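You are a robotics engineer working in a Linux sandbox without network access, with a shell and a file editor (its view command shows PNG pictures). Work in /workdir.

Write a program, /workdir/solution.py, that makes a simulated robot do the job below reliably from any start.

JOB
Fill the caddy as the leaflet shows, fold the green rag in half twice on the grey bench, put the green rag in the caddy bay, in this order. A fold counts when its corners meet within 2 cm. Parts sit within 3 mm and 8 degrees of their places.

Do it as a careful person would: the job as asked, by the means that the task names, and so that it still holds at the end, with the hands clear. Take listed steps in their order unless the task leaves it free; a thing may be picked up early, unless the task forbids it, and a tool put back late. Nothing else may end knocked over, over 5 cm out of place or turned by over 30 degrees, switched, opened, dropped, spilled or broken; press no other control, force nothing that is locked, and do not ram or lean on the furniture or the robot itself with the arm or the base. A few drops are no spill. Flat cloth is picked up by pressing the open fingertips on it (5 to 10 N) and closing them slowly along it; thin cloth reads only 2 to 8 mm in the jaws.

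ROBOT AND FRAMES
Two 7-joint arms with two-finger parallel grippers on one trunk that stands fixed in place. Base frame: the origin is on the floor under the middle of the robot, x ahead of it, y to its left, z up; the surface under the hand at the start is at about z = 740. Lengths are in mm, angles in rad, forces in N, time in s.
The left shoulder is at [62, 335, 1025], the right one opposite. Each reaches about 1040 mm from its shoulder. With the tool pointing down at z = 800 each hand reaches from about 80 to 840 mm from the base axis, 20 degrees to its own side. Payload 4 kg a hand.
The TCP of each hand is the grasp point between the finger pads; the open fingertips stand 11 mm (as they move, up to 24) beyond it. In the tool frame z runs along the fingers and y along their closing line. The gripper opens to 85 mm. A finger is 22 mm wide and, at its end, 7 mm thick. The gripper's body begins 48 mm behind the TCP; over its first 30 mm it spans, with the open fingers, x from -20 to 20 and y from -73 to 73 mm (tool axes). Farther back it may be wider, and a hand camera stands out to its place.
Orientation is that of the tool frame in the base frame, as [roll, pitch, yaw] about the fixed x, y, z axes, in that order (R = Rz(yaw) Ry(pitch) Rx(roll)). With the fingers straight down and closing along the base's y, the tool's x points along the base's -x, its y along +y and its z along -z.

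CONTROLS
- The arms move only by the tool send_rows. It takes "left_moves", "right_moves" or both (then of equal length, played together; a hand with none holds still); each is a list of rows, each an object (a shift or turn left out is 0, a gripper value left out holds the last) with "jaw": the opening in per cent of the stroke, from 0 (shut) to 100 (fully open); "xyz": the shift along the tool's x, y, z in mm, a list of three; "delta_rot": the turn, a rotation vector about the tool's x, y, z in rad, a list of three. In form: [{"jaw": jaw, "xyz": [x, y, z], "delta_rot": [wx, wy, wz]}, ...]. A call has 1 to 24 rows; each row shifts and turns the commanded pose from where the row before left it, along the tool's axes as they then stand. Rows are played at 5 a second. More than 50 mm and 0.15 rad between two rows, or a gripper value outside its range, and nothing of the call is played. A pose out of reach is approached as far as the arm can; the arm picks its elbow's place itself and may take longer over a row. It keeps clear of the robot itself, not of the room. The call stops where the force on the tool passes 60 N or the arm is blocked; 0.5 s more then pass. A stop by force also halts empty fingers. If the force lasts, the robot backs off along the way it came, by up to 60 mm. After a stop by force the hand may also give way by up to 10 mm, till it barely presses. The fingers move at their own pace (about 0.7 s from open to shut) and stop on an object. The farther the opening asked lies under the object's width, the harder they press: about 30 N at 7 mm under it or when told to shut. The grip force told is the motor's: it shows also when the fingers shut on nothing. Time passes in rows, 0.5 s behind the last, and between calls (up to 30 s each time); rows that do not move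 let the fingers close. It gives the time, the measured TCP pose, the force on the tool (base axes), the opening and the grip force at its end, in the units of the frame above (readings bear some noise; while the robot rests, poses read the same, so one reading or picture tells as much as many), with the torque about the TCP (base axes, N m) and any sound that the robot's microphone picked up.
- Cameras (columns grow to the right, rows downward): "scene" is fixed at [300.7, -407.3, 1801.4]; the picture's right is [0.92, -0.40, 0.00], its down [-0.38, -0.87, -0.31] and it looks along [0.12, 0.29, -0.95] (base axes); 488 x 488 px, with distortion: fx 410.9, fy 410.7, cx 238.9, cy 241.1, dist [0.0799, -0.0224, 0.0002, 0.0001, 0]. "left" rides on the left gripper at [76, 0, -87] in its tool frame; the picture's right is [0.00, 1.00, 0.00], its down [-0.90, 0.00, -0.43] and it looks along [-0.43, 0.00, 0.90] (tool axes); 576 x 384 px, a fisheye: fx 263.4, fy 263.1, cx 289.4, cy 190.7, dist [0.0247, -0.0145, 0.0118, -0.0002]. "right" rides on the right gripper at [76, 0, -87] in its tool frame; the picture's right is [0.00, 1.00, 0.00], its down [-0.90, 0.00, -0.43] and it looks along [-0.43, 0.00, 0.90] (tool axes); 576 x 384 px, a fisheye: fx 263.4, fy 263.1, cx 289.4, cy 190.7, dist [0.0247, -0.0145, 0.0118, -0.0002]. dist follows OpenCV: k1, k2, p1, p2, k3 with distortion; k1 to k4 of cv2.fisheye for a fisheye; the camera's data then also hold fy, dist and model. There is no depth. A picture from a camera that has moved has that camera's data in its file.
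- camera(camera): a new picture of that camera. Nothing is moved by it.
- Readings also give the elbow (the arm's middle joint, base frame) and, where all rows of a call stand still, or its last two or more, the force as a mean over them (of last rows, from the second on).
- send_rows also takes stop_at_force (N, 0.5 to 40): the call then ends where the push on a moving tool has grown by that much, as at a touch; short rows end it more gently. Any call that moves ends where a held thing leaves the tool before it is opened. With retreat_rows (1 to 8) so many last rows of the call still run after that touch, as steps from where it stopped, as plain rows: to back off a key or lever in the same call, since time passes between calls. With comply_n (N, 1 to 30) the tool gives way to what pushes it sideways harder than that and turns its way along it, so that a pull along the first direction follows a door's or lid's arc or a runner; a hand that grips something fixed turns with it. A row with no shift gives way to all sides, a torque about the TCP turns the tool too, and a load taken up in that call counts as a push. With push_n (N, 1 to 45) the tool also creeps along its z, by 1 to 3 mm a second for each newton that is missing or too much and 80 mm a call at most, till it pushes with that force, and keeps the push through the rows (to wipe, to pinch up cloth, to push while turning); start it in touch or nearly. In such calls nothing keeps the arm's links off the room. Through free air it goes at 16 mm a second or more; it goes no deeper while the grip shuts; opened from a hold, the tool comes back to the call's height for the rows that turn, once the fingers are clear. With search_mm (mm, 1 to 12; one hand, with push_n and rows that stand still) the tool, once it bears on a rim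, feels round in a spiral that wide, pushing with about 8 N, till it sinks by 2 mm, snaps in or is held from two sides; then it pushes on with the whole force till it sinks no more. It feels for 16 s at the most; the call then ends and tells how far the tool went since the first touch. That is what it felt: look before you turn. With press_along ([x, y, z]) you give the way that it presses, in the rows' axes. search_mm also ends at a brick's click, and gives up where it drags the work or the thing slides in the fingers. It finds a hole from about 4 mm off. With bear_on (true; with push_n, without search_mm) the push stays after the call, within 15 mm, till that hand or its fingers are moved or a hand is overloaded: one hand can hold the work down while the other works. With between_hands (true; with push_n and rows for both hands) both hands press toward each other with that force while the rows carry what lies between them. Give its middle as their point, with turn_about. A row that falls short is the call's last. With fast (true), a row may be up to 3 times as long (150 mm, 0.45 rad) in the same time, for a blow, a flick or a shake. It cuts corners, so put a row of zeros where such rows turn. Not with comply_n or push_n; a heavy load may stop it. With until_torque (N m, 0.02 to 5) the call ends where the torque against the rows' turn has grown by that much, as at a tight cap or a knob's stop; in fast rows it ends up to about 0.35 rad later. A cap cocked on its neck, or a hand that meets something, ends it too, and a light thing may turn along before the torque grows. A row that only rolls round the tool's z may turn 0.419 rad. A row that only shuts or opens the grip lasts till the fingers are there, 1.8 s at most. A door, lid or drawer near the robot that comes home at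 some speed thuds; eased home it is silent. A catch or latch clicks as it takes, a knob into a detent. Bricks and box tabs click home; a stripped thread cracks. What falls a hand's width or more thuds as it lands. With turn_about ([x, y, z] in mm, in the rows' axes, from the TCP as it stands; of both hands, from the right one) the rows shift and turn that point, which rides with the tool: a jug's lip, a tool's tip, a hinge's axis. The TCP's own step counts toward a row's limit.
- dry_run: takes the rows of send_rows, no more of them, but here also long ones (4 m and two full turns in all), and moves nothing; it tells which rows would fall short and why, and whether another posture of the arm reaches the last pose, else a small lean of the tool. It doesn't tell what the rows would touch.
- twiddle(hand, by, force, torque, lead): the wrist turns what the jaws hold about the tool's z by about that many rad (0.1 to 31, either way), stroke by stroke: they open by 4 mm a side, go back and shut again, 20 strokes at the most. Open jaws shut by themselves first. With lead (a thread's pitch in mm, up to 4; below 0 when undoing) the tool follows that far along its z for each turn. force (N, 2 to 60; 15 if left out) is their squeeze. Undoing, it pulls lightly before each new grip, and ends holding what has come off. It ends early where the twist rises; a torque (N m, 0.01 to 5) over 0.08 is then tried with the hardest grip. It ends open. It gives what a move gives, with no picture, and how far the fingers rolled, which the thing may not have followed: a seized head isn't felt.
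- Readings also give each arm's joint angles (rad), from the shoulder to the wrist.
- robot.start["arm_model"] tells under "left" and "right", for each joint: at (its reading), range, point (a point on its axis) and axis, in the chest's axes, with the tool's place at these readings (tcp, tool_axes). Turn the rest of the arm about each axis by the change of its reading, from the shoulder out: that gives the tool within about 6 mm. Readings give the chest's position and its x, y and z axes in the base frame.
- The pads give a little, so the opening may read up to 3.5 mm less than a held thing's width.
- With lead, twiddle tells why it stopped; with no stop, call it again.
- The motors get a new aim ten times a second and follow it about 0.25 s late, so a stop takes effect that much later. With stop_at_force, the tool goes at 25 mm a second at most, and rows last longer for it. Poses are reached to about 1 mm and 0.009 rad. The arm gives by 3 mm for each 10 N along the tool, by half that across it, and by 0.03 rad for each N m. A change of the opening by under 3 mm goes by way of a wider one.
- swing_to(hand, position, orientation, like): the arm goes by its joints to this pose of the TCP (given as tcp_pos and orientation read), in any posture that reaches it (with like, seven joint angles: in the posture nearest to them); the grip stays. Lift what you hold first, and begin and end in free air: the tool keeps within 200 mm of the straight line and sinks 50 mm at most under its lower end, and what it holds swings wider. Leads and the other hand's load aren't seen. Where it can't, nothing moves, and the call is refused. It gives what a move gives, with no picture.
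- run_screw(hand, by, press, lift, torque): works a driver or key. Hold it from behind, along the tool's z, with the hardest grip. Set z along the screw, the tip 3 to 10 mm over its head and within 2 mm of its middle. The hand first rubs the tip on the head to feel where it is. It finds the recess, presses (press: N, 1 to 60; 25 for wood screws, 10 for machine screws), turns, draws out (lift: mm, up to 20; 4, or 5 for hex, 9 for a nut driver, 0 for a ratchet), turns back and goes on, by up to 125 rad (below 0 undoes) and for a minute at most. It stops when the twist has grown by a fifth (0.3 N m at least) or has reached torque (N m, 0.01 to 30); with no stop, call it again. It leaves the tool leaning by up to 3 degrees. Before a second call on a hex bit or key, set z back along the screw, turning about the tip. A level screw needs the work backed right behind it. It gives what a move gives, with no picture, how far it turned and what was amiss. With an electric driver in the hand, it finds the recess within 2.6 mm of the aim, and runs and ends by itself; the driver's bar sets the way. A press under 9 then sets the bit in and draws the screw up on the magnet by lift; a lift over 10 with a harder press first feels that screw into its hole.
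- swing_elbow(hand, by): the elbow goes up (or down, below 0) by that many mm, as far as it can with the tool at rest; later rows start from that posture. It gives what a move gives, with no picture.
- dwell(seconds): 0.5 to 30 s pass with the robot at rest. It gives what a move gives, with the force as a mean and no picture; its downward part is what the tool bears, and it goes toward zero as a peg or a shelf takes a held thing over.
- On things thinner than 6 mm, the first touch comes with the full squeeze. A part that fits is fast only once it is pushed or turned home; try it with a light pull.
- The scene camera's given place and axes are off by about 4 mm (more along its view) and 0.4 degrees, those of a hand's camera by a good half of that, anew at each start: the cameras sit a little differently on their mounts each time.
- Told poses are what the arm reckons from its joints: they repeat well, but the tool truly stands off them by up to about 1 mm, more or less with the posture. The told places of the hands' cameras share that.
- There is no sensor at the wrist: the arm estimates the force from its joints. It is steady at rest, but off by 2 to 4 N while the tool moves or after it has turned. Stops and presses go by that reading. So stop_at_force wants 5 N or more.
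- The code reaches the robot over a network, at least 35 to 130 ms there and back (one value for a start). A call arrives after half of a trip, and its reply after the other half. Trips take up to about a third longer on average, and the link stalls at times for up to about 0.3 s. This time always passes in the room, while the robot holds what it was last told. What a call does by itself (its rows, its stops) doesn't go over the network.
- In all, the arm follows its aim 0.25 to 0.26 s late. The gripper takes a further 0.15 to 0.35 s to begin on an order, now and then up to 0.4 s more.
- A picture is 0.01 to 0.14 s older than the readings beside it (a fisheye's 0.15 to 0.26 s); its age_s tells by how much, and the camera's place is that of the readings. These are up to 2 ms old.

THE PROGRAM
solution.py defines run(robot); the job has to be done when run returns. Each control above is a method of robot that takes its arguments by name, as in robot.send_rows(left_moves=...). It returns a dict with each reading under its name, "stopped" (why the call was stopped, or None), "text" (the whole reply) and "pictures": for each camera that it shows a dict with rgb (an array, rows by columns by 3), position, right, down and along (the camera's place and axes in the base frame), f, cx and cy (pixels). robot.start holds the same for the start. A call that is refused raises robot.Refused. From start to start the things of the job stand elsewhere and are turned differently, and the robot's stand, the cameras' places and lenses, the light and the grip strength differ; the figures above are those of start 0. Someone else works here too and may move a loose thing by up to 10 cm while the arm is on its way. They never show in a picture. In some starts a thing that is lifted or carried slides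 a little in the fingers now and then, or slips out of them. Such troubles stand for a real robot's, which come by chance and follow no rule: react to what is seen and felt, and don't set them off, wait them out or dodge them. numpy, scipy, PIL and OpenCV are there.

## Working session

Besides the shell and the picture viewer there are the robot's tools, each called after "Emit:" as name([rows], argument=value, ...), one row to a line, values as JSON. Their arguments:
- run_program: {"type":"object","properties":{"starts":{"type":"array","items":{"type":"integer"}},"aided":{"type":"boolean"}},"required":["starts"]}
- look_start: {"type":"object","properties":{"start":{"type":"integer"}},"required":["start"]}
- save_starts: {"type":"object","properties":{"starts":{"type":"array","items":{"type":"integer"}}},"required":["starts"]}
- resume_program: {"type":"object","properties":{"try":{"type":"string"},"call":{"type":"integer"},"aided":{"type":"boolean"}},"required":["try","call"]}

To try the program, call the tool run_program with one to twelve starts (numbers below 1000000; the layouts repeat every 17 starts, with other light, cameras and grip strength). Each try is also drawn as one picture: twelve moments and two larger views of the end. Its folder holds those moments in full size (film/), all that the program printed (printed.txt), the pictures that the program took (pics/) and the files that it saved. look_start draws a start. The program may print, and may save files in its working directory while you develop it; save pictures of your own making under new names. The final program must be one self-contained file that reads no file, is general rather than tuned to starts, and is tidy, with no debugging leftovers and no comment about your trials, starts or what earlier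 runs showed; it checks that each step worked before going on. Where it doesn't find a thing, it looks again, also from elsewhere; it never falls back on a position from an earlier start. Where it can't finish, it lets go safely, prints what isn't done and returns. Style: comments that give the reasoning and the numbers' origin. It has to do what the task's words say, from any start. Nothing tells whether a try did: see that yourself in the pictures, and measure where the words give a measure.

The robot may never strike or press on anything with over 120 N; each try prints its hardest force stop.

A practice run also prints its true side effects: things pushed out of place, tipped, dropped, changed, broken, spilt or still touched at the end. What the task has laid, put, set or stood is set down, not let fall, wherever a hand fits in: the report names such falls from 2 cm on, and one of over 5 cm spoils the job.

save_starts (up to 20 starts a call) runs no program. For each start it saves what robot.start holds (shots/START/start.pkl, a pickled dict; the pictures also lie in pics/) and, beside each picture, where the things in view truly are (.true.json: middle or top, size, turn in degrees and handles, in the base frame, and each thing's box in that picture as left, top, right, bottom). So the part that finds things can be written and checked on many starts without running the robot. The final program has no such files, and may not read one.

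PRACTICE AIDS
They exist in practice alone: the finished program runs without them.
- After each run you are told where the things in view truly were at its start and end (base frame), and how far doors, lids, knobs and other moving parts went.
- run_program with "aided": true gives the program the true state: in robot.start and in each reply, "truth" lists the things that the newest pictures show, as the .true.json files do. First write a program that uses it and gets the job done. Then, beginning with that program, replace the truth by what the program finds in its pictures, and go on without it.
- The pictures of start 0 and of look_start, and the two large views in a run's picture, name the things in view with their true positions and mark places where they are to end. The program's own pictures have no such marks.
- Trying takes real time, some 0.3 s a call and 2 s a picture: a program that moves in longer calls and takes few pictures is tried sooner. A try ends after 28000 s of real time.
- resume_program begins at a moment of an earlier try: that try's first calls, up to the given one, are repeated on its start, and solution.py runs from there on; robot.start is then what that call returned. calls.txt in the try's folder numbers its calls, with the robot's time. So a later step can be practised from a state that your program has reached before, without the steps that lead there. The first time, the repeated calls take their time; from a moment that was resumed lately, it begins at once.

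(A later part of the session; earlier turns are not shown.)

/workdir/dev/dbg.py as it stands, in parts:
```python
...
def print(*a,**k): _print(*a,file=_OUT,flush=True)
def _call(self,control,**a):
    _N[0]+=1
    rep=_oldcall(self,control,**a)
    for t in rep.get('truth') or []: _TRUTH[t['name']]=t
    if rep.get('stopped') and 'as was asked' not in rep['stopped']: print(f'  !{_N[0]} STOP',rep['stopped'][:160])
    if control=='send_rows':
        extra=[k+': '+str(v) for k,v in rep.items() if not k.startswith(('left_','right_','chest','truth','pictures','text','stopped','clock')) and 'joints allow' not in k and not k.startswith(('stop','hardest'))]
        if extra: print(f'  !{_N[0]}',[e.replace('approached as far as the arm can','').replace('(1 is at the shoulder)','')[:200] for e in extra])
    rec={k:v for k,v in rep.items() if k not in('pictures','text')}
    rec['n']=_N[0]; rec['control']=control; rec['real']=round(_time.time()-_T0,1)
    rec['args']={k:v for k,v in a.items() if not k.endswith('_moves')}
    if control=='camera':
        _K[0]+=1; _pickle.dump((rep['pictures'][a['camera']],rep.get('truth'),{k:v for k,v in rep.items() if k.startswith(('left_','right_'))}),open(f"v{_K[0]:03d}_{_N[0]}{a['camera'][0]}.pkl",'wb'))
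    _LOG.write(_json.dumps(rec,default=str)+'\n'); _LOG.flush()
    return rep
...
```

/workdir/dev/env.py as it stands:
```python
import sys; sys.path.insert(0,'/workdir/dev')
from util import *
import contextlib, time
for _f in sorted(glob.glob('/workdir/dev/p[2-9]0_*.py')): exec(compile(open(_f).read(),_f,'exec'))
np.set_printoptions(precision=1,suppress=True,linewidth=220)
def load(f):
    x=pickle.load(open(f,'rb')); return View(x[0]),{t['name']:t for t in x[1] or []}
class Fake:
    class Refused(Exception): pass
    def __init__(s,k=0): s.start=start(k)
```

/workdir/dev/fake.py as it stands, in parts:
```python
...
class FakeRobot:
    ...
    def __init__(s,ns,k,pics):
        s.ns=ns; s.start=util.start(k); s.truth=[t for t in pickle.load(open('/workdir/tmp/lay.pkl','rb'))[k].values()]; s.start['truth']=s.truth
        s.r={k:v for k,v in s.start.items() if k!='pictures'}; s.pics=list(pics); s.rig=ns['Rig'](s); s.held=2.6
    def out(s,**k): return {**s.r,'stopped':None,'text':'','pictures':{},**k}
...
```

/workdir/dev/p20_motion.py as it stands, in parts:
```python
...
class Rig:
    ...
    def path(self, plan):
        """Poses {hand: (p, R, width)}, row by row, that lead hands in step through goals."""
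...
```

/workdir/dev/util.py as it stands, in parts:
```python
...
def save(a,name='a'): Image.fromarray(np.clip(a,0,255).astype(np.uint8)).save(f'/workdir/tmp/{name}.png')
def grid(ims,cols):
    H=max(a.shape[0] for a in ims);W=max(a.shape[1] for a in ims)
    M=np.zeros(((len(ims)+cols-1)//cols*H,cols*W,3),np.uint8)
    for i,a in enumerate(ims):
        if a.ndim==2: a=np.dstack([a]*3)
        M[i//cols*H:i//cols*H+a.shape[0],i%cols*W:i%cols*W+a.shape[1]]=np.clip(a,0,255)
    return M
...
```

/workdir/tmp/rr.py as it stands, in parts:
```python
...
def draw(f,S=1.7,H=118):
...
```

```bash
cd /workdir; sed -i "s/if k!='pictures'}; s.pics/if k not in('pictures','arm_model')}; s.pics/" dev/fake.py; python3 dev/fake.py 10 025_start10/v001 025_start10/v002 025_start3/v010 025_start3/v013 025_start10/v006 025_start10/v007 025_start10/v008 025_start10/v008 2>&1 | cut -c1-120 | grep -v shake | head -24 | tail -16
```

```text
[62 v4 t=108]   was mark 123 of [169, 135, 123]
[70 v5 t=123] take L w2.6 c3@38 l0.00 R w2.6 c2@42 l0.00
[80 v5 t=141] laid z[1, 12, 1, 4] span 245 open 0.64 2.6 2.6
[82 v5 t=142]   was mark 362 of [362, 208, 170]
[85 v6 t=147] FOLD1 line at [133.8, 141.3] z [1, 19, 8, 20]
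[90 v6 t=157] take L w2.6 c3@88 l0.00 R w2.6 c2@92 l0.00
[96 v6 t=168] laid z[1, 19, 8, 20] span 242 open 0.88 2.6 2.6
[101 v7 t=174] HALF top-bottom [[-1, 20], [0, 15]] z [1, 21, 1, 1] [299.7 141.5   0.9]
[106 v7 t=185] take L w2.6 c1@148 l0.00
[116 v8 t=199] take L w2.6 c3@106 l0.08 R w2.6 c1@106 l0.08
[122 v8 t=210] laid z[1, 21, 1, 1] span 233 open 0.51 2.6 2.6
[127 v9 t=217] HALF top-bottom [[-1, 20], [0, 15]] z [1, 21, 1, 1] [299.7 141.5   0.9]
[132 v9 t=227] take L w2.6 c1@148 l0.00
[142 v10 t=242] take L w2.6 c3@106 l0.08 R w2.6 c1@106 l0.08
[148 v10 t=253] laid z[1, 21, 1, 1] span 233 open 0.51 2.6 2.6
[153 v11 t=259] HALF top-bottom [[-1, 20], [0, 15]] z [1, 21, 1, 1] [299.7 141.5   0.9]
```

Emit:
run_program(starts=[0,1,2,3,5,7,8,9,11,12], aided=true)

```text
start 0: the program ran to its end; ended at 424 s after 179 calls; force stops 0; side effects: none; picture: runs/027_start0/film.png
truly, at the start (base frame, mm): paint caddy middle [492.0, -81.0, 757.0], turned -95.0 degrees; orange dropper bottle middle [410.0, -421.0, 787.0], turned -20.0 degrees; brown dropper bottle middle [363.0, -315.0, 779.0], turned 171.0 degrees; grey dropper bottle middle [343.0, -450.0, 779.0], turned -26.0 degrees; yellow pigment jar middle [598.0, -497.0, 761.0], turned -53.0 degrees; white rinsing cup middle [408.0, -501.0, 772.0], turned 14.0 degrees; red stippling brush middle [460.0, -385.0, 818.0], turned -90.0 degrees; green rag middle [520.0, 229.0, 759.0], its own corners [[514.0, 293.0, 763.0], [443.0, 257.0, 745.0], [611.0, 113.0, 741.0], [623.0, 260.0, 741.0]], 35% lying open; grey bench top [725.0, -20.0, 740.0], turned -90.0 degrees; caddy bay top [487.0, -143.0, 746.0], turned -95.0 degrees; bottle board middle [465.0, -385.0, 753.0], turned -90.0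 degrees; paint caddy leaflet middle [811.0, -142.0, 873.0], turned -83.0 degrees
truly, at the end (base frame, mm): paint caddy middle [492.0, -81.0, 757.0], turned -95.0 degrees; orange dropper bottle middle [410.0, -421.0, 787.0], turned -20.0 degrees; brown dropper bottle middle [363.0, -315.0, 779.0], turned 171.0 degrees; grey dropper bottle middle [343.0, -450.0, 779.0], turned -26.0 degrees; yellow pigment jar middle [598.0, -497.0, 761.0], turned -53.0 degrees; white rinsing cup middle [408.0, -501.0, 772.0], turned 14.0 degrees; red stippling brush middle [460.0, -385.0, 818.0], turned -90.0 degrees; green rag middle [466.0, 389.0, 753.0], its own corners [[446.0, 387.0, 741.0], [545.0, 228.0, 745.0], [446.0, 304.0, 747.0], [446.0, 536.0, 757.0]], 33% lying open; grey bench top [725.0, -20.0, 740.0], turned -90.0 degrees; caddy bay top [487.0, -143.0, 746.0], turned -95.0 degrees

start 1: the program ran to its end; ended at 414 s after 179 calls; force stops 0; side effects: none; picture: runs/027_start1/film.png
truly, at the start (base frame, mm): paint caddy middle [553.0, -85.0, 757.0], turned 72.0 degrees; orange dropper bottle middle [379.0, -378.0, 779.0], turned -81.0 degrees; brown dropper bottle middle [452.0, -418.0, 787.0], turned -132.0 degrees; grey dropper bottle middle [611.0, -415.0, 779.0], turned 62.0 degrees; yellow pigment jar middle [672.0, -418.0, 761.0], turned -35.0 degrees; white rinsing cup middle [604.0, -330.0, 768.0], turned 23.0 degrees; red stippling brush middle [487.0, -417.0, 818.0], turned -97.0 degrees; green rag middle [531.0, 202.0, 760.0], its own corners [[538.0, 252.0, 741.0], [454.0, 192.0, 741.0], [600.0, 253.0, 761.0], [632.0, 218.0, 741.0]], 21% lying open; grey bench top [775.0, -70.0, 740.0], turned -90.0 degrees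; caddy bay top [572.0, -26.0, 746.0], turned 72.0 degrees; bottle board middle [492.0, -418.0, 753.0], turned -97.0 degrees; paint caddy leaflet middle [873.0, -187.0, 873.0], turned -80.0 degrees
truly, at the end (base frame, mm): paint caddy middle [553.0, -85.0, 757.0], turned 72.0 degrees; orange dropper bottle middle [379.0, -378.0, 779.0], turned -81.0 degrees; brown dropper bottle middle [452.0, -418.0, 787.0], turned -132.0 degrees; grey dropper bottle middle [611.0, -415.0, 779.0], turned 62.0 degrees; yellow pigment jar middle [672.0, -418.0, 761.0], turned -35.0 degrees; white rinsing cup middle [604.0, -330.0, 768.0], turned 23.0 degrees; red stippling brush middle [487.0, -417.0, 818.0], turned -97.0 degrees; green rag middle [499.0, 359.0, 756.0], its own corners [[546.0, 517.0, 741.0], [458.0, 346.0, 749.0], [520.0, 175.0, 741.0], [465.0, 337.0, 741.0]], 33% lying open; grey bench top [775.0, -70.0, 740.0], turned -90.0 degrees; caddy bay top [572.0, -26.0, 746.0], turned 72.0 degrees

start 2: the program ran to its end; ended at 406 s after 173 calls; force stops 0; side effects: paint rag is still touched; picture: runs/027_start2/film.png
truly, at the start (base frame, mm): paint caddy middle [552.0, 28.0, 757.0], turned 104.0 degrees; orange dropper bottle middle [401.0, -385.0, 779.0], turned -125.0 degrees; brown dropper bottle middle [572.0, -271.0, 779.0], turned 65.0 degrees; grey dropper bottle middle [393.0, -495.0, 779.0], turned -32.0 degrees; yellow pigment jar middle [694.0, -500.0, 761.0], turned -152.0 degrees; white rinsing cup middle [500.0, -225.0, 768.0], turned 129.0 degrees; red stippling brush middle [510.0, -435.0, 818.0], turned -90.0 degrees; green rag middle [517.0, 232.0, 771.0], its own corners [[542.0, 261.0, 741.0], [409.0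, 226.0, 756.0], [480.0, 291.0, 765.0], [637.0, 252.0, 741.0]], 21% lying open; grey bench top [775.0, -70.0, 740.0], turned -90.0 degrees; caddy bay top [538.0, 88.0, 746.0], turned 104.0 degrees; bottle board middle [515.0, -435.0, 753.0], turned -90.0 degrees; paint caddy leaflet middle [870.0, -170.0, 873.0], turned -71.0 degrees
truly, at the end (base frame, mm): paint caddy middle [554.0, 17.0, 757.0], turned 102.0 degrees; orange dropper bottle middle [401.0, -385.0, 779.0], turned -125.0 degrees; brown dropper bottle middle [572.0, -271.0, 779.0], turned 65.0 degrees; grey dropper bottle middle [393.0, -495.0, 779.0], turned -32.0 degrees; yellow pigment jar middle [694.0, -500.0, 761.0], turned -152.0 degrees; white rinsing cup middle [500.0, -225.0, 768.0], turned 129.0 degrees; red stippling brush middle [510.0, -435.0, 818.0], turned -90.0 degrees; green rag middle [532.0, 371.0, 745.0], its own corners [[478.0, 229.0, 743.0], [464.0, 495.0, 742.0], [474.0, 522.0, 741.0], [462.0, 237.0, 741.0]], 46% lying open; grey bench top [775.0, -70.0, 740.0], turned -90.0 degrees; caddy bay top [542.0, 77.0, 746.0], turned 102.0 degrees; rusty roadside barrier middle [705.0, 763.0, 752.0], turned -86.0 degrees; orange t-shirt middle [972.0, 428.0, 784.0], its own corners (two of the hem, then the upper outer ends) [[878.0, 419.0, 743.0], [982.0, 447.0, 742.0], [891.0, 299.0, 752.0], [903.0, 487.0, 741.0]], the middle of its top edge [1082.0, 395.0, 745.0], 12% lying open; orange pigment tin middle [825.0, 792.0, 749.0], turned -100.0 degrees

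start 3: the program ran to its end; ended at 437 s after 190 calls; force stops 0; side effects: none; picture: runs/027_start3/film.png
truly, at the start (base frame, mm): paint caddy middle [438.0, -218.0, 757.0], turned 102.0 degrees; orange dropper bottle middle [605.0, -649.0, 779.0], turned -97.0 degrees; brown dropper bottle middle [558.0, -640.0, 779.0], turned 130.0 degrees; grey dropper bottle middle [295.0, -559.0, 779.0], turned -57.0 degrees; yellow pigment jar middle [430.0, -565.0, 769.0], turned -8.0 degrees; white rinsing cup middle [289.0, -496.0, 768.0], turned 7.0 degrees; red stippling brush middle [438.0, -521.0, 818.0], turned -87.0 degrees; green rag middle [492.0, 45.0, 761.0], its own corners [[470.0, 107.0, 741.0], [407.0, 51.0, 743.0], [452.0, 25.0, 779.0], [575.0, 111.0, 741.0]], 24% lying open; grey bench top [675.0, -170.0, 740.0], turned -90.0 degrees; caddy bay top [425.0, -158.0, 746.0], turned 102.0 degrees; bottle board middle [443.0, -521.0, 753.0], turned -87.0 degrees; paint caddy leaflet middle [762.0, -254.0, 873.0], turned -90.0 degrees
truly, at the end (base frame, mm): paint caddy middle [438.0, -218.0, 757.0], turned 102.0 degrees; orange dropper bottle middle [605.0, -649.0, 779.0], turned -97.0 degrees; brown dropper bottle middle [558.0, -640.0, 779.0], turned 130.0 degrees; grey dropper bottle middle [295.0, -559.0, 779.0], turned -57.0 degrees; yellow pigment jar middle [430.0, -565.0, 769.0], turned -8.0 degrees; white rinsing cup middle [289.0, -496.0, 768.0], turned 7.0 degrees; red stippling brush middle [438.0, -521.0, 818.0], turned -87.0 degrees; green rag middle [592.0, 189.0, 747.0], its own corners [[466.0, 213.0, 743.0], [642.0, 371.0, 741.0], [469.0, 176.0, 741.0], [647.0, -8.0, 754.0]], 45% lying open; grey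 bench top [675.0, -170.0, 740.0], turned -90.0 degrees; caddy bay top [425.0, -158.0, 746.0], turned 102.0 degrees; paint caddy leaflet middle [762.0, -254.0, 873.0], turned -90.0 degrees

start 5: the program ran to its end; ended at 423 s after 179 calls; force stops 0; side effects: none; picture: runs/027_start5/film.png
truly, at the start (base frame, mm): paint caddy middle [495.0, -194.0, 757.0], turned 78.0 degrees; orange dropper bottle middle [393.0, -491.0, 779.0], turned -88.0 degrees; brown dropper bottle middle [427.0, -538.0, 779.0], turned -67.0 degrees; grey dropper bottle middle [628.0, -422.0, 779.0], turned 55.0 degrees; yellow pigment jar middle [418.0, -622.0, 761.0], turned 23.0 degrees; white rinsing cup middle [444.0, -706.0, 768.0], turned 161.0 degrees; red stippling brush middle [572.0, -613.0, 818.0], turned -90.0 degrees; green rag middle [534.0, 106.0, 768.0], its own corners [[560.0, 150.0, 744.0], [464.0, 121.0, 741.0], [493.0, 109.0, 788.0], [656.0, 127.0, 741.0]], 21% lying open; caddy bay top [508.0, -134.0, 746.0], turned 78.0 degrees; bottle board middle [577.0, -613.0, 753.0], turned -90.0 degrees
truly, at the end (base frame, mm): paint caddy middle [495.0, -194.0, 757.0], turned 78.0 degrees; orange dropper bottle middle [393.0, -491.0, 779.0], turned -88.0 degrees; brown dropper bottle middle [427.0, -538.0, 779.0], turned -67.0 degrees; grey dropper bottle middle [628.0, -422.0, 779.0], turned 55.0 degrees; yellow pigment jar middle [418.0, -622.0, 761.0], turned 23.0 degrees; white rinsing cup middle [444.0, -706.0, 768.0], turned 161.0 degrees; red stippling brush middle [572.0, -613.0, 818.0], turned -90.0 degrees; green rag middle [485.0, 290.0, 748.0], its own corners [[486.0, 315.0, 749.0], [438.0, 192.0, 744.0], [394.0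, 147.0, 741.0], [509.0, 270.0, 741.0]], 35% lying open; grey bench top [775.0, -170.0, 740.0], turned -90.0 degrees; caddy bay top [508.0, -134.0, 746.0], turned 78.0 degrees; paint caddy leaflet middle [813.0, -254.0, 873.0], turned -79.0 degrees

start 7: the program ran to its end; ended at 353 s after 178 calls; force stops 0; side effects: none; picture: runs/027_start7/film.png
truly, at the start (base frame, mm): paint caddy middle [503.0, -161.0, 757.0], turned 74.0 degrees; orange dropper bottle middle [356.0, -534.0, 779.0], turned 50.0 degrees; brown dropper bottle middle [344.0, -604.0, 779.0], turned 17.0 degrees; grey dropper bottle middle [403.0, -435.0, 779.0], turned -105.0 degrees; yellow pigment jar middle [446.0, -609.0, 761.0], turned 75.0 degrees; white rinsing cup middle [340.0, -421.0, 768.0], turned -22.0 degrees; red stippling brush middle [507.0, -474.0, 818.0], turned -86.0 degrees; green rag middle [503.0, 131.0, 761.0], its own corners [[513.0, 172.0, 741.0], [409.0, 126.0, 749.0], [466.0, 164.0, 791.0], [602.0, 200.0, 742.0]], 22% lying open; grey bench top [725.0, -120.0, 740.0], turned -90.0 degrees; caddy bay top [520.0, -102.0, 746.0], turned 74.0 degrees; bottle board middle [512.0, -474.0, 753.0], turned -86.0 degrees
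truly, at the end (base frame, mm): paint caddy middle [503.0, -161.0, 757.0], turned 74.0 degrees; orange dropper bottle middle [356.0, -534.0, 779.0], turned 50.0 degrees; brown dropper bottle middle [344.0, -604.0, 779.0], turned 17.0 degrees; grey dropper bottle middle [403.0, -435.0, 779.0], turned -105.0 degrees; yellow pigment jar middle [446.0, -609.0, 761.0], turned 75.0 degrees; white rinsing cup middle [340.0, -421.0, 768.0], turned -22.0 degrees; red stippling brush middle [507.0, -474.0, 818.0], turned -86.0 degrees; green rag middle [583.0, 245.0, 750.0], its own corners [[435.0, 146.0, 744.0], [629.0, 94.0, 744.0], [609.0, 349.0, 742.0], [492.0, 372.0, 741.0]], 58% lying open; grey bench top [725.0, -120.0, 740.0], turned -90.0 degrees; caddy bay top [520.0, -102.0, 746.0], turned 74.0 degrees; orange t-shirt middle [922.0, 378.0, 784.0], its own corners (two of the hem, then the upper outer ends) [[828.0, 370.0, 743.0], [932.0, 397.0, 742.0], [841.0, 249.0, 752.0], [853.0, 438.0, 741.0]], the middle of its top edge [1032.0, 346.0, 745.0], 12% lying open; rusty roadside barrier middle [655.0, 713.0, 752.0], turned -86.0 degrees; orange pigment tin middle [775.0, 743.0, 749.0], turned -100.0 degrees

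start 8: the program ran to its end; ended at 406 s after 167 calls; force stops 0; side effects: none; picture: runs/027_start8/film.png
truly, at the start (base frame, mm): paint caddy middle [525.0, -154.0, 757.0], turned 66.0 degrees; orange dropper bottle middle [616.0, -393.0, 779.0], turned -40.0 degrees; brown dropper bottle middle [591.0, -543.0, 779.0], turned -94.0 degrees; grey dropper bottle middle [652.0, -538.0, 779.0], turned 79.0 degrees; yellow pigment jar middle [547.0, -405.0, 769.0], turned -11.0 degrees; white rinsing cup middle [428.0, -530.0, 774.0], turned 101.0 degrees; red stippling brush middle [500.0, -488.0, 818.0], turned -90.0 degrees; green rag middle [505.0, 169.0, 763.0], its own corners [[521.0, 202.0, 741.0], [424.0, 175.0, 741.0], [454.0, 184.0, 781.0], [628.0, 207.0, 741.0]], 20% lying open; grey bench top [775.0, -120.0, 740.0], turned -90.0 degrees; caddy bay top [550.0, -97.0, 746.0], turned 66.0 degrees; bottle board middle [505.0, -488.0, 753.0], turned -90.0 degrees; paint caddy leaflet middle [852.0, -236.0, 873.0], turned -95.0 degrees
truly, at the end (base frame, mm): paint caddy middle [525.0, -154.0, 757.0], turned 66.0 degrees; orange dropper bottle middle [616.0, -393.0, 779.0], turned -40.0 degrees; brown dropper bottle middle [591.0, -543.0, 779.0], turned -94.0 degrees; grey dropper bottle middle [652.0, -538.0, 779.0], turned 79.0 degrees; yellow pigment jar middle [547.0, -405.0, 769.0], turned -11.0 degrees; white rinsing cup middle [428.0, -530.0, 774.0], turned 101.0 degrees; red stippling brush middle [500.0, -488.0, 818.0], turned -90.0 degrees; green rag middle [536.0, 264.0, 742.0], its own corners [[471.0, 113.0, 741.0], [509.0, 116.0, 741.0], [498.0, 410.0, 741.0], [460.0, 405.0, 745.0]], 51% lying open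; grey bench top [775.0, -120.0, 740.0], turned -90.0 degrees; caddy bay top [550.0, -97.0, 746.0], turned 66.0 degrees; rusty roadside barrier middle [705.0, 713.0, 752.0], turned -86.0 degrees; orange t-shirt middle [972.0, 378.0, 784.0], its own corners (two of the hem, then the upper outer ends) [[878.0, 370.0, 743.0], [982.0, 397.0, 742.0], [891.0, 249.0, 752.0], [903.0, 438.0, 741.0]], the middle of its top edge [1082.0, 346.0, 745.0], 12% lying open; orange pigment tin middle [825.0, 743.0, 749.0], turned -100.0 degrees

start 9: the program ran to its end; ended at 424 s after 176 calls; force stops 0; side effects: none; picture: runs/027_start9/film.png
truly, at the start (base frame, mm): paint caddy middle [487.0, -159.0, 757.0], turned 96.0 degrees; orange dropper bottle middle [662.0, -601.0, 779.0], turned 110.0 degrees; brown dropper bottle middle [588.0, -421.0, 779.0], turned -178.0 degrees; grey dropper bottle middle [615.0, -541.0, 779.0], turned 129.0 degrees; yellow pigment jar middle [367.0, -532.0, 761.0], turned 3.0 degrees; white rinsing cup middle [345.0, -448.0, 768.0], turned -86.0 degrees; red stippling brush middle [460.0, -485.0, 818.0], turned -90.0 degrees; green rag middle [528.0, 107.0, 758.0], its own corners [[538.0, 132.0, 741.0], [416.0, 115.0, 741.0], [555.0, 16.0, 777.0], [631.0, 129.0, 741.0]], 34% lying open; caddy bay top [480.0, -97.0, 746.0], turned 96.0 degrees; paint caddy leaflet middle [739.0, -217.0, 873.0], turned -86.0 degrees; bottle board middle [465.0, -485.0, 753.0], turned -90.0 degrees
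truly, at the end (base frame, mm): paint caddy middle [487.0, -159.0, 757.0], turned 96.0 degrees; orange dropper bottle middle [662.0, -601.0, 779.0], turned 110.0 degrees; brown dropper bottle middle [588.0, -421.0, 779.0], turned -178.0 degrees; grey dropper bottle middle [615.0, -541.0, 779.0], turned 129.0 degrees; yellow pigment jar middle [367.0, -532.0, 761.0], turned 3.0 degrees; white rinsing cup middle [345.0, -448.0, 768.0], turned -86.0 degrees; red stippling brush middle [460.0, -485.0, 818.0], turned -90.0 degrees; green rag middle [570.0, 209.0, 748.0], its own corners [[485.0, 60.0, 746.0], [666.0, 85.0, 758.0], [695.0, 342.0, 741.0], [481.0, 325.0, 741.0]], 72% lying open; caddy bay top [480.0, -97.0, 746.0], turned 96.0 degrees; paint caddy leaflet middle [739.0, -217.0, 873.0], turned -86.0 degrees

start 11: the program ran to its end; ended at 315 s after 131 calls; force stops 0; side effects: none; picture: runs/027_start11/film.png
truly, at the start (base frame, mm): paint caddy middle [535.0, -97.0, 757.0], turned -99.0 degrees; orange dropper bottle middle [681.0, -437.0, 779.0], turned 11.0 degrees; brown dropper bottle middle [653.0, -518.0, 779.0], turned 106.0 degrees; grey dropper bottle middle [386.0, -511.0, 779.0], turned 7.0 degrees; yellow pigment jar middle [423.0, -411.0, 761.0], turned 65.0 degrees; white rinsing cup middle [413.0, -589.0, 768.0], turned 54.0 degrees; red stippling brush middle [537.0, -488.0, 818.0], turned -87.0 degrees; green rag middle [552.0, 155.0, 762.0], its own corners [[527.0, 211.0, 759.0], [487.0, 166.0, 741.0], [561.0, 141.0, 794.0], [658.0, 171.0, 741.0]], 24% lying open; grey bench top [775.0, -120.0, 740.0], turned -90.0 degrees; caddy bay top [525.0, -158.0, 746.0], turned -99.0 degrees; bottle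 board middle [542.0, -488.0, 753.0], turned -87.0 degrees
truly, at the end (base frame, mm): paint caddy middle [535.0, -97.0, 757.0], turned -99.0 degrees; orange dropper bottle middle [681.0, -437.0, 779.0], turned 11.0 degrees; brown dropper bottle middle [653.0, -518.0, 779.0], turned 106.0 degrees; grey dropper bottle middle [386.0, -511.0, 779.0], turned 7.0 degrees; yellow pigment jar middle [423.0, -411.0, 761.0], turned 65.0 degrees; white rinsing cup middle [413.0, -589.0, 768.0], turned 54.0 degrees; red stippling brush middle [537.0, -488.0, 818.0], turned -87.0 degrees; green rag middle [531.0, 281.0, 743.0], its own corners [[469.0, 130.0, 741.0], [465.0, 428.0, 741.0], [461.0, 427.0, 742.0], [462.0, 134.0, 741.0]], 51% lying open; grey bench top [775.0, -120.0, 740.0], turned -90.0 degrees; caddy bay top [525.0, -158.0, 746.0], turned -99.0 degrees; rusty roadside barrier middle [705.0, 713.0, 752.0], turned -86.0 degrees; orange t-shirt middle [972.0, 378.0, 784.0], its own corners (two of the hem, then the upper outer ends) [[878.0, 370.0, 743.0], [982.0, 397.0, 742.0], [891.0, 249.0, 752.0], [903.0, 438.0, 741.0]], the middle of its top edge [1082.0, 346.0, 745.0], 12% lying open; orange pigment tin middle [825.0, 743.0, 749.0], turned -100.0 degrees

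start 12: the program ran to its end; ended at 311 s after 126 calls; force stops 0; side effects: none; picture: runs/027_start12/film.png
truly, at the start (base frame, mm): paint caddy middle [489.0, -94.0, 757.0], turned 72.0 degrees; orange dropper bottle middle [444.0, -558.0, 779.0], turned -46.0 degrees; brown dropper bottle middle [427.0, -359.0, 787.0], turned 166.0 degrees; grey dropper bottle middle [579.0, -421.0, 752.0], turned -98.0 degrees; yellow pigment jar middle [354.0, -342.0, 761.0], turned -113.0 degrees; white rinsing cup middle [654.0, -600.0, 768.0], turned 24.0 degrees; red stippling brush middle [469.0, -410.0, 818.0], turned -94.0 degrees; green rag middle [503.0, 232.0, 765.0], its own corners [[511.0, 268.0, 762.0], [406.0, 253.0, 744.0], [456.0, 277.0, 788.0], [608.0, 265.0, 741.0]], 21% lying open; grey bench top [725.0, -70.0, 740.0], turned -90.0 degrees; caddy bay top [508.0, -35.0, 746.0], turned 72.0 degrees; bottle board middle [474.0, -410.0, 753.0], turned -94.0 degrees; paint caddy leaflet middle [779.0, -157.0, 873.0], turned -92.0 degrees
truly, at the end (base frame, mm): paint caddy middle [489.0, -94.0, 757.0], turned 72.0 degrees; orange dropper bottle middle [444.0, -558.0, 779.0], turned -46.0 degrees; brown dropper bottle middle [427.0, -359.0, 787.0], turned 166.0 degrees; grey dropper bottle middle [579.0, -421.0, 752.0], turned -98.0 degrees; yellow pigment jar middle [354.0, -342.0, 761.0], turned -113.0 degrees; white rinsing cup middle [654.0, -600.0, 768.0], turned 24.0 degrees; red stippling brush middle [469.0, -410.0, 818.0], turned -94.0 degrees; green rag middle [473.0, 325.0, 747.0], its own corners [[415.0, 261.0, 744.0], [411.0, 265.0, 747.0], [366.0, 307.0, 741.0], [421.0, 242.0, 752.0]], 31% lying open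; grey bench top [725.0, -70.0, 740.0], turned -90.0 degrees; caddy bay top [508.0, -35.0, 746.0], turned 72.0 degrees; paint caddy leaflet middle [779.0, -157.0, 873.0], turned -92.0 degrees
```

```bash
cd /workdir; cat > tmp/so.py <<'EOF'
import sys,glob,re
for d in sorted(glob.glob(f'/workdir/runs/{sys.argv[1]}_start*'),key=lambda d:int(d.split('start')[1])):
    if len(sys.argv)>2 and d.split('start')[1] not in sys.argv[2:]: continue
    out=[]
    for l in open(d+'/out.txt'):
        l=l.strip(); m=re.match(r'\[(\d+) v(\d+) t=(\d+)\]\s*(.*)',l); b=m.group(4) if m else l
        if b.startswith('zone'): out.append('VAR'+b.split('VAR')[1]); continue
        if b.startswith('draw_out'): continue
        if b.startswith('take'): out.append(f"\n v{m.group(2)} #{m.group(1)} "+re.sub(r' l0\.00','',b[5:]))
        elif b.startswith('shake'):
            a=re.findall(r'\[.*?\]',b); out.append('sh'+'>'.join(str(eval(x)[-1]) for x in a))
        elif b.startswith('laid'): out.append(re.sub(r'laid z\[.*?\] span (\d+) open (\S+).*',r's\1 open \2',b))
        elif b.startswith('was mark'): out.append(b[4:].replace('mark ','m').replace(' of ',''))
        else: out.append(b[:170]+(f' t={m.group(3)}' if m and b[:4] in('FOLD','TIME','QUAR','TROU') else ''))
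    print('==',d.split('start')[1],' | '.join(out))
EOF
python3 tmp/so.py 027
```

```text
== 0 VAR 4.0 4.0 12.0 60.0 | 
 v2 #13 L w2.5 c3@31 | sh224>225 | 
 v3 #30 L w5.1 c2@14 R w4.0 c1@23 l0.15 | sh72>71 | s217 open 0.24 | m124[124, 124, 124] | 
 v4 #50 L w4.8 c2@18 R w4.8 c1@20 l0.39 | sh64>64 | s206 open 0.23 | m124[124, 123, 123] | 
 v5 #70 L w13.1 c2@24 R w4.4 c1@24 l0.39 | sh92>92 | s218 open 0.26 | m124[124, 124, 123] | 
 v6 #90 L w2.5 c3@17 | sh320>321 | 
 v7 #107 L w6.5 c3@39 R w2.1 c1@47 | sh140>143 | s260 open 0.35 | m124[140, 124, 124] | 
 v8 #127 L w4.8 c3@31 R w3.2 c1@47 l0.33 | sh146>146 | s275 open 0.29 | m126[217, 126, 126] | 
 v9 #147 L w3.6 c3@30 R w3.6 c1@45 l0.45 | sh159>159 | s267 open 0.29 | m126[209, 169, 126] | 
 v10 #167 L w3.2 c3@34 | sh310>312 | TIME t=424
== 1 VAR 2.0 2.0 12.0 48.0 | 
 v2 #13 L w5.2 c2@21 | sh311>311 | 
 v3 #30 L w4.8 c2@16 R w2.8 c0@44 | sh168>169 | s320 open 0.38 | m127[147, 127, 127] | 
 v4 #50 L w4.4 c2@10 l0.13 R w3.6 c3@27 l0.52 | sh239>241 | s137 open 0.32 | m161[161, 147, 128] | 
 v5 #70 L w4.4 c2@5 l0.08 R w6.4 c3@19 l0.50 | sh189>189 | s185 open 0.32 | m175[175, 127, 123] | 
 v6 #90 L w4.0 c0@42 | sh271>278 | 
 v7 #107 L w14.0 c1@26 l0.13 R w7.6 c3@29 l0.25 | sh59>60 | s143 open 0.24 | m160[160, 160, 122] | 
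 v8 #127 L w8.0 c0@8 l0.12 R w4.0 c3@31 l0.72 | sh56>55 | s140 open 0.2 | m163[163, 123, 123] | 
 v9 #147 L w12.4 c1@32 l0.13 R w4.0 c3@32 l0.97 | sh57>58 | s143 open 0.24 | m161[161, 124, 124] | 
 v10 #167 L w3.6 c0@35 | sh281>282 | TIME t=414
== 2 VAR 4.0 4.0 0.0 48.0 | 
 v2 #14 L w2.1 c3@33 | rag: the left hand cannot reach [515. 387. 964.] | 
 v3 #25 L w2.1 c1@31 | sh318>320 | 
 v4 #42 L w4.8 c1@13 R w4.8 c3@37 l0.45 | sh151>159 | s231 open 0.34 | m124[124, 123, 95] | 
 v5 #62 L w1.6 c1@19 l0.04 R w2.8 c2@29 l0.49 | sh273>275 | s216 open 0.76 | m249[249, 172, 126] | 
 v6 #82 L w2.3 c1@17 l0.01 R w2.8 c0@43 l0.73 | sh258>258 | s187 open 0.76 | m198[383, 267, 266] | 
 v7 #102 L w2.8 c2@22 R w2.8 c3@36 l0.27 | sh238>238 | s253 open 0.8 | m383[383, 254, 237] | FOLD1 line at [140.9, 144.5] z [1, 1, 4, 3] t=282 | 
 v8 #122 L w2.8 c2@61 R w2.1 c3@62 l0.51 | s232 open 0.47 | HALF top-bottom [[-3, -3], [-8, -6]] z [2, 1, 1, 1] [297.6 144.9   0.9] | !136 STOP stopped in row 19 (left hand): the held thing left the tool; the commanded pose is now the measured one | 
 v9 #138 L w2.8 c1@144 | 
 v10 #148 L w2.3 c2@125 l0.09 R w2.1 c3@137 l0.85 | s206 open 0.49 | HALF top-bottom [[16, -18], [-8, -20]] z [1, 1, 1, 1] [306.4 147.5   0.9] | 
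 v11 #164 L w2.1 c1@145 | !173 STOP stopped in row 2 (right hand): the held thing left the tool; the commanded pose is now the measured one | TROUBLE stopped in row 2 (right hand): the held thing left the tool; the commanded pose is now the measured one t=406
== 3 swing [ 0.7  0.2  0.9  1.5 -0.2  1.5  0.1] | VAR 4.0 2.0 0.0 60.0 | 
 v2 #14 L w3.2 c3@22 | sh314>314 | 
 v3 #31 L w4.8 c3@56 R w2.8 c0@42 | sh174>174 | s211 open 0.42 | m123[123, 123, 122] | 
 v4 #51 L w3.2 c3@59 R w2.4 c1@45 | sh128>127 | s275 open 0.3 | m125[200, 185, 164] | 
 v5 #71 L w4.0 c3@62 R w3.2 c1@35 | sh167>165 | s281 open 0.35 | m126[126, 126, 126] | 
 v6 #91 L w2.0 c0@50 | sh237>235 | 
 v7 #108 L w4.8 c1@42 | sh290>298 | 
 v8 #125 L w6.8 c1@26 R w0.8 c3@49 | rag: a pinch missed the rag | 
 v9 #135 L w11.6 c0@31 R w2.4 c3@45 | sh160>161 | s280 open 0.37 | m124[124, 124, 124] | 
 v10 #155 L w4.8 c1@26 R w3.2 c3@47 | sh153>154 | s307 open 0.36 | m126[126, 126, 125] | 
 v11 #175 L w3.2 c1@36 R w3.2 c3@40 | sh149>149 | s336 open 0.37 | m128[128, 128, 128] | TIME t=437
== 5 swing [ 0.7  0.2  0.8  1.5 -0.2  1.4  0.1] | VAR 2.0 4.0 12.0 48.0 | 
 v4 #16 L w6.5 c3@30 | sh247>247 | 
 v5 #33 L w2.7 c3@73 l0.04 R w4.4 c0@36 l0.04 | sh141>142 | s186 open 0.36 | m248[248, 147, 141] | 
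 v6 #53 L w3.7 c3@53 l0.07 R w2.7 c1@31 l0.07 | sh162>163 | s283 open 0.42 | m239[239, 233, 125] | 
 v7 #73 L w4.4 c3@14 R w2.4 c1@49 l0.15 | sh149>148 | s331 open 0.4 | m128[294, 175, 161] | 
 v8 #93 L w4.1 c3@14 R w2.4 c2@29 l0.09 | sh238>239 | s230 open 0.68 | m263[263, 260, 128] | 
 v9 #113 L w3.7 c3@3 R w3.7 c2@30 l0.30 | sh206>207 | s201 open 0.65 | m269[331, 269, 263] | 
 v10 #133 L w3.7 c3@3 R w2.4 c2@34 l0.48 | sh239>239 | s196 open 0.76 | m265[265, 264, 222] | 
 v11 #153 L w2.7 c0@59 R w2.7 c1@19 | !156 STOP stopped in row 6 (right hand): the held thing left the tool; the commanded pose is now the measured one | rag: the rag slipped | !165 STOP stopped in row 4 (left hand): the held thing left the tool; the commanded pose is now the measured one | 
 v12 #167 L w6.8 c0@75 | sh294>292 | TIME t=423
== 7 VAR 4.0 4.0 0.0 48.0 | 
 v2 #13 L w3.5 c3@69 | sh274>275 | 
 v3 #30 L w4.3 c3@69 R w4.9 c0@39 | sh164>164 | s235 open 0.37 | m124[139, 124, 124] | 
 v4 #50 L w3.2 c2@17 R w2.4 c1@29 | sh191>193 | s222 open 0.29 | m273[273, 197, 183] | 
 v5 #70 L w4.3 c2@61 R w4.1 c1@51 l0.24 | sh180>180 | s216 open 0.29 | m124[124, 124, 124] | 
 v6 #90 L w4.9 c2@43 R w11.9 c1@51 l0.24 | sh241>241 | s227 open 0.55 | m124[124, 123, 123] | 
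 v7 #110 L w0.0 c3@32 R w2.7 c1@36 l0.21 | rag: a pinch missed the rag | 
 v8 #120 L w4.3 c2@35 l0.20 R w2.7 c1@94 l0.38 | sh195>195 | s122 open 0.56 | m140[266, 223, 140] | rag: the way is blocked by the other arm | rag: the way is blocked by the other arm | rag: the way is blocked by the other arm | rag: the way is blocked by the other arm | rag: the way is blocked by the other arm | rag: the way is blocked by the other arm | rag: the way is blocked by the other arm | rag: the way is blocked by the other arm | rag: the way is blocked by the other arm | rag: the way is blocked by the other arm | rag: the way is blocked by the other arm | rag: the way is blocked by the other arm | rag: the way is blocked by the other arm | rag: the way is blocked by the other arm | rag: the way is blocked by the other arm | rag: the way is blocked by the other arm | rag: the way is blocked by the other arm | rag: the way is blocked by the other arm | rag: the way is blocked by the other arm | rag: the way is blocked by the other arm | rag: the way is blocked by the other arm | rag: the way is blocked by the other arm | rag: the way is blocked by the other arm | TROUBLE the rag could not be spread t=353
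== 8 VAR 2.0 4.0 12.0 48.0 | 
 v2 #13 L w7.7 c3@41 | sh292>293 | 
 v3 #30 L w4.5 c3@28 R w2.1 c1@38 | sh186>186 | s277 open 0.62 | m126[126, 126, 125] | !49 STOP stopped in row 2 (right hand): the held thing left the tool; the commanded pose is now the measured one | rag: stopped in row 2 (right hand): the held thing left the tool; the commanded pose is now the measured one | 
 v5 #59 L w2.4 c3@118 l0.17 R w2.1 c1@54 l0.35 | sh237>238 | s132 open 0.67 | m208[352, 219, 208] | 
 v6 #79 L w2.8 c3@25 l0.04 R w2.8 c0@34 l0.04 | sh239>238 | s182 open 0.71 | m248[264, 248, 143] | 
 v7 #99 L w3.1 c2@32 R w2.4 c1@30 | sh236>236 | s240 open 0.78 | m280[280, 263, 208] | 
 v8 #119 L w2.4 c3@20 R w2.4 c0@32 | sh239>239 | s260 open 0.74 | m379[379, 311, 268] | 
 v9 #139 L w2.8 c2@18 R w2.4 c1@22 | sh222>221 | s262 open 0.78 | m261[261, 259, 189] | FOLD1 line at [143.8, 143.8] z [1, 3, 6, 5] t=374 | 
 v10 #159 L w3.1 c2@29 R w2.1 c1@42 l0.12 | s234 open 0.46 | !167 ['right hand out of reach, : row 3 (row 3: joint 4 at its end ; short by 8.0 mm and 0.0 rad)'] | TROUBLE a move fell short t=406
== 9 VAR 2.0 2.0 0.0 48.0 | 
 v4 #15 L w2.3 c3@15 | sh232>234 | 
 v5 #32 L w3.6 c2@39 l0.01 R w2.3 c1@45 l0.01 | sh144>144 | s198 open 0.32 | m257[257, 124, 124] | 
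 v6 #52 L w4.0 c2@58 R w2.0 c1@44 l0.21 | sh122>122 | s229 open 0.35 | m224[224, 125, 124] | 
 v7 #72 L w6.3 c3@26 l0.05 R w5.9 c1@62 l0.11 | sh80>83 | s182 open 0.33 | m185[185, 154, 126] | 
 v8 #92 L w2.3 c3@54 R w5.0 c1@61 l0.33 | sh195>196 | s254 open 0.55 | m252[252, 151, 141] | !111 STOP stopped in row 2 (right hand): the held thing left the tool; the commanded pose is now the measured one | rag: stopped in row 2 (right hand): the held thing left the tool; the commanded pose is now the measured one | 
 v10 #121 L w4.3 c3@26 R w5.6 c0@56 l0.18 | sh164>165 | s257 open 0.51 | m261[261, 241, 126] | 
 v11 #141 L w2.3 c2@23 R w2.6 c0@15 | sh194>195 | s246 open 0.38 | m311[311, 209, 182] | 
 v12 #161 L w3.6 c2@23 l0.04 R w2.6 c0@65 l0.25 | sh199>199 | s171 open 0.58 | m188[188, 175, 125] | TIME t=424
== 11 !1 ['head pan, tilt: [-0.178, 0.801]'] | !2 ['head pan, tilt: [-0.178, 0.801]'] | !3 ['head pan, tilt: [-0.178, 0.801]'] | !4 ['head pan, tilt: [-0.178, 0.801]'] | VAR 4.0 2.0 0.0 48.0 | !6 ['head pan, tilt: [-0.178, 0.801]'] | !9 ['head pan, tilt: [-0.178, 0.801]'] | !10 ['head pan, tilt: [-0.178, 0.801]'] | !11 ['head pan, tilt: [-0.178, 0.801]'] | !12 ['head pan, tilt: [-0.178, 0.801]'] | !13 ['head pan, tilt: [-0.178, 0.801]'] | !14 ['head pan, tilt: [-0.178, 0.801]'] | 
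 v2 #14 L w1.3 c3@31 | rag: the pinch missed the rag | !15 ['head pan, tilt: [-0.178, 0.801]'] | !16 ['head pan, tilt: [-0.178, 0.801]'] | !17 ['head pan, tilt: [-0.178, 0.801]'] | !18 ['head pan, tilt: [-0.178, 0.801]'] | !21 ['head pan, tilt: [-0.178, 0.801]'] | !22 ['head pan, tilt: [-0.178, 0.801]'] | !23 ['head pan, tilt: [-0.178, 0.801]'] | !24 ['head pan, tilt: [-0.178, 0.801]'] | !25 ['head pan, tilt: [-0.178, 0.801]'] | 
 v3 #25 L w5.2 c1@19 | !26 ['head pan, tilt: [-0.178, 0.801]'] | !27 ['head pan, tilt: [-0.178, 0.801]'] | !29 ['head pan, tilt: [-0.178, 0.801]'] | sh209>211 | !31 ['head pan, tilt: [-0.178, 0.801]'] | !33 ['head pan, tilt: [-0.178, 0.801]'] | !34 ['head pan, tilt: [-0.178, 0.801]'] | !35 ['head pan, tilt: [-0.178, 0.801]'] | !36 ['head pan, tilt: [-0.178, 0.801]'] | !39 ['head pan, tilt: [-0.178, 0.801]'] | !40 ['head pan, tilt: [-0.178, 0.801]'] | !41 ['head pan, tilt: [-0.178, 0.801]'] | !42 ['head pan, tilt: [-0.178, 0.801]'] | !43 ['head pan, tilt: [-0.178, 0.801]'] | 
 v4 #43 L w4.3 c1@85 l0.18 R w2.0 c0@28 l0.36 | !44 ['head pan, tilt: [-0.178, 0.801]'] | !45 ['head pan, tilt: [-0.178, 0.801]'] | !46 ['head pan, tilt: [-0.178, 0.801]'] | !47 ['head pan, tilt: [-0.178, 0.801]'] | !49 ['head pan, tilt: [-0.178, 0.801]'] | sh131>131 | !51 ['head pan, tilt: [-0.178, 0.801]'] | !53 ['head pan, tilt: [-0.178, 0.801]'] | s235 open 0.25 | !54 ['head pan, tilt: [-0.178, 0.801]'] | !55 ['head pan, tilt: [-0.178, 0.801]'] | m121[121, 120, 120] | !56 ['head pan, tilt: [-0.178, 0.801]'] | !59 ['head pan, tilt: [-0.178, 0.801]'] | !60 ['head pan, tilt: [-0.178, 0.801]'] | !61 ['head pan, tilt: [-0.178, 0.801]'] | !62 ['head pan, tilt: [-0.178, 0.801]'] | !63 ['head pan, tilt: [-0.178, 0.801]'] | 
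 v5 #63 L w4.3 c2@34 l0.19 R w2.8 c0@56 l0.43 | !64 ['head pan, tilt: [-0.178, 0.801]'] | !65 ['head pan, tilt: [-0.178, 0.801]'] | !66 ['head pan, tilt: [-0.178, 0.801]'] | !67 ['head pan, tilt: [-0.178, 0.801]'] | !69 ['head pan, tilt: [-0.178, 0.801]'] | sh168>169 | !71 ['head pan, tilt: [-0.178, 0.801]'] | !73 ['head pan, tilt: [-0.178, 0.801]'] | s114 open 0.42 | !74 ['head pan, tilt: [-0.178, 0.801]'] | !75 ['head pan, tilt: [-0.178, 0.801]'] | m143[157, 143, 125] | !76 ['head pan, tilt: [-0.178, 0.801]'] | !79 ['head pan, tilt: [-0.178, 0.801]'] | !80 ['head pan, tilt: [-0.178, 0.801]'] | !81 ['head pan, tilt: [-0.178, 0.801]'] | !82 ['head pan, tilt: [-0.178, 0.801]'] | !83 ['head pan, tilt: [-0.178, 0.801]'] | 
 v6 #83 L w2.0 c2@71 R w2.0 c0@21 l0.78 | !84 ['head pan, tilt: [-0.178, 0.801]'] | !85 ['head pan, tilt: [-0.178, 0.801]'] | !86 ['head pan, tilt: [-0.178, 0.801]'] | !87 ['head pan, tilt: [-0.178, 0.801]'] | !89 ['head pan, tilt: [-0.178, 0.801]'] | sh178>244 | !91 ['head pan, tilt: [-0.178, 0.801]'] | !93 ['head pan, tilt: [-0.178, 0.801]'] | s213 open 0.68 | !94 ['head pan, tilt: [-0.178, 0.801]'] | !95 ['head pan, tilt: [-0.178, 0.801]'] | m124[313, 124, 124] | !96 ['head pan, tilt: [-0.178, 0.801]'] | !99 ['head pan, tilt: [-0.178, 0.801]'] | !100 ['head pan, tilt: [-0.178, 0.801]'] | !101 ['head pan, tilt: [-0.178, 0.801]'] | !102 ['head pan, tilt: [-0.178, 0.801]'] | !103 ['head pan, tilt: [-0.178, 0.801]'] | 
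 v7 #103 L w2.8 c1@21 R w2.4 c0@32 | !104 ['head pan, tilt: [-0.178, 0.801]'] | !105 ['head pan, tilt: [-0.178, 0.801]'] | !106 ['head pan, tilt: [-0.178, 0.801]'] | !107 ['head pan, tilt: [-0.178, 0.801]'] | !109 ['head pan, tilt: [-0.178, 0.801]'] | sh242>241 | !111 ['head pan, tilt: [-0.178, 0.801]'] | !113 ['head pan, tilt: [-0.178, 0.801]'] | s258 open 0.81 | !114 ['head pan, tilt: [-0.178, 0.801]'] | !115 ['head pan, tilt: [-0.178, 0.801]'] | m377[377, 221, 219] | !116 ['head pan, tilt: [-0.178, 0.801]'] | FOLD1 line at [142.5, 145.5] z [6, 3, 1, 1] t=283 | !119 ['head pan, tilt: [-0.178, 0.801]'] | !120 ['head pan, tilt: [-0.178, 0.801]'] | !121 ['head pan, tilt: [-0.178, 0.801]'] | !122 ['head pan, tilt: [-0.178, 0.801]'] | !123 ['head pan, tilt: [-0.178, 0.801]'] | 
 v8 #123 L w2.8 c1@55 R w2.0 c0@70 l0.24 | !124 ['head pan, tilt: [-0.178, 0.801]'] | !125 ['head pan, tilt: [-0.178, 0.801]'] | !126 ['head pan, tilt: [-0.178, 0.801]'] | !127 ['head pan, tilt: [-0.178, 0.801]'] | !129 ['head pan, tilt: [-0.178, 0.801]'] | s232 open 0.48 | !130 ['head pan, tilt: [-0.178, 0.801]'] | !131 ['right hand out of reach, : row 4 (row 4: joint 4 at its end ; short by 12.0 mm and 0.0 rad)', 'head pan, tilt: [-0.178, 0.801]'] | TROUBLE a move fell short t=315
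== 12 VAR 2.0 2.0 0.0 60.0 | 
 v2 #13 L w3.2 c3@20 | sh288>289 | 
 v3 #30 L w4.5 c3@43 R w2.8 c1@40 l0.24 | sh215>216 | s254 open 0.54 | m125[169, 135, 125] | 
 v4 #50 L w2.5 c2@39 l0.13 R w2.0 c0@41 l0.22 | rag: the way is blocked by the other arm | 
 v5 #61 L w2.0 c3@54 R w3.2 c1@43 l0.54 | sh203>203 | s250 open 0.55 | m125[125, 125, 123] | 
 v6 #81 L w2.5 c3@23 R w2.5 c0@33 l0.12 | sh239>240 | s243 open 0.76 | m303[303, 216, 127] | FOLD1 line at [144.7, 146.3] z [1, 2, 3, 2] t=241 | 
 v7 #101 L w2.5 c3@23 R w2.0 c0@74 l0.18 | s233 open 0.48 | !109 ['right hand out of reach, : row 5 (row 5: joint 4 at its end ; short by 24.0 mm and 0.0 rad)'] | HALF top-bottom [[-9, 3], [-22, 18]] z [1, 5, 5, 1] [294.7 143.7   0.9] | 
 v8 #117 L w4.8 c3@129 | hanging 4.8 max 67 x [1, -3, -8, 9] y [-14, -16, 48, -18] z [40, 46, 62, 16] | trailed 4.0 max 85 x [12, 8, -37, 18] y [-8, -3, 38, -27] z [4, 7, 1, 12] | TROUBLE the second fold came out 187 by 177 mm t=310
```

```bash
cd /workdir; sed -i "s/if not k.startswith(('left_','right_','chest'/if not k.startswith(('head pan','left_','right_','chest'/" dev/dbg.py; python3 - <<'EOF'
import sys; sys.path.insert(0,'/workdir/tmp')
from rr import *
ims=[]
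for s,k0 in ((0,3),(1,3),(3,3),(5,5),(9,5)):
    for k in range(k0,k0+8):
        f=glob.glob(f'/workdir/runs/027_start{s}/v{k:03d}_*.pkl'); ims.append(draw(f[0],2.1,95) if f else np.zeros((190,190,3),np.uint8))
save(grid(ims,8))
EOF
```

```text
(no output)
```

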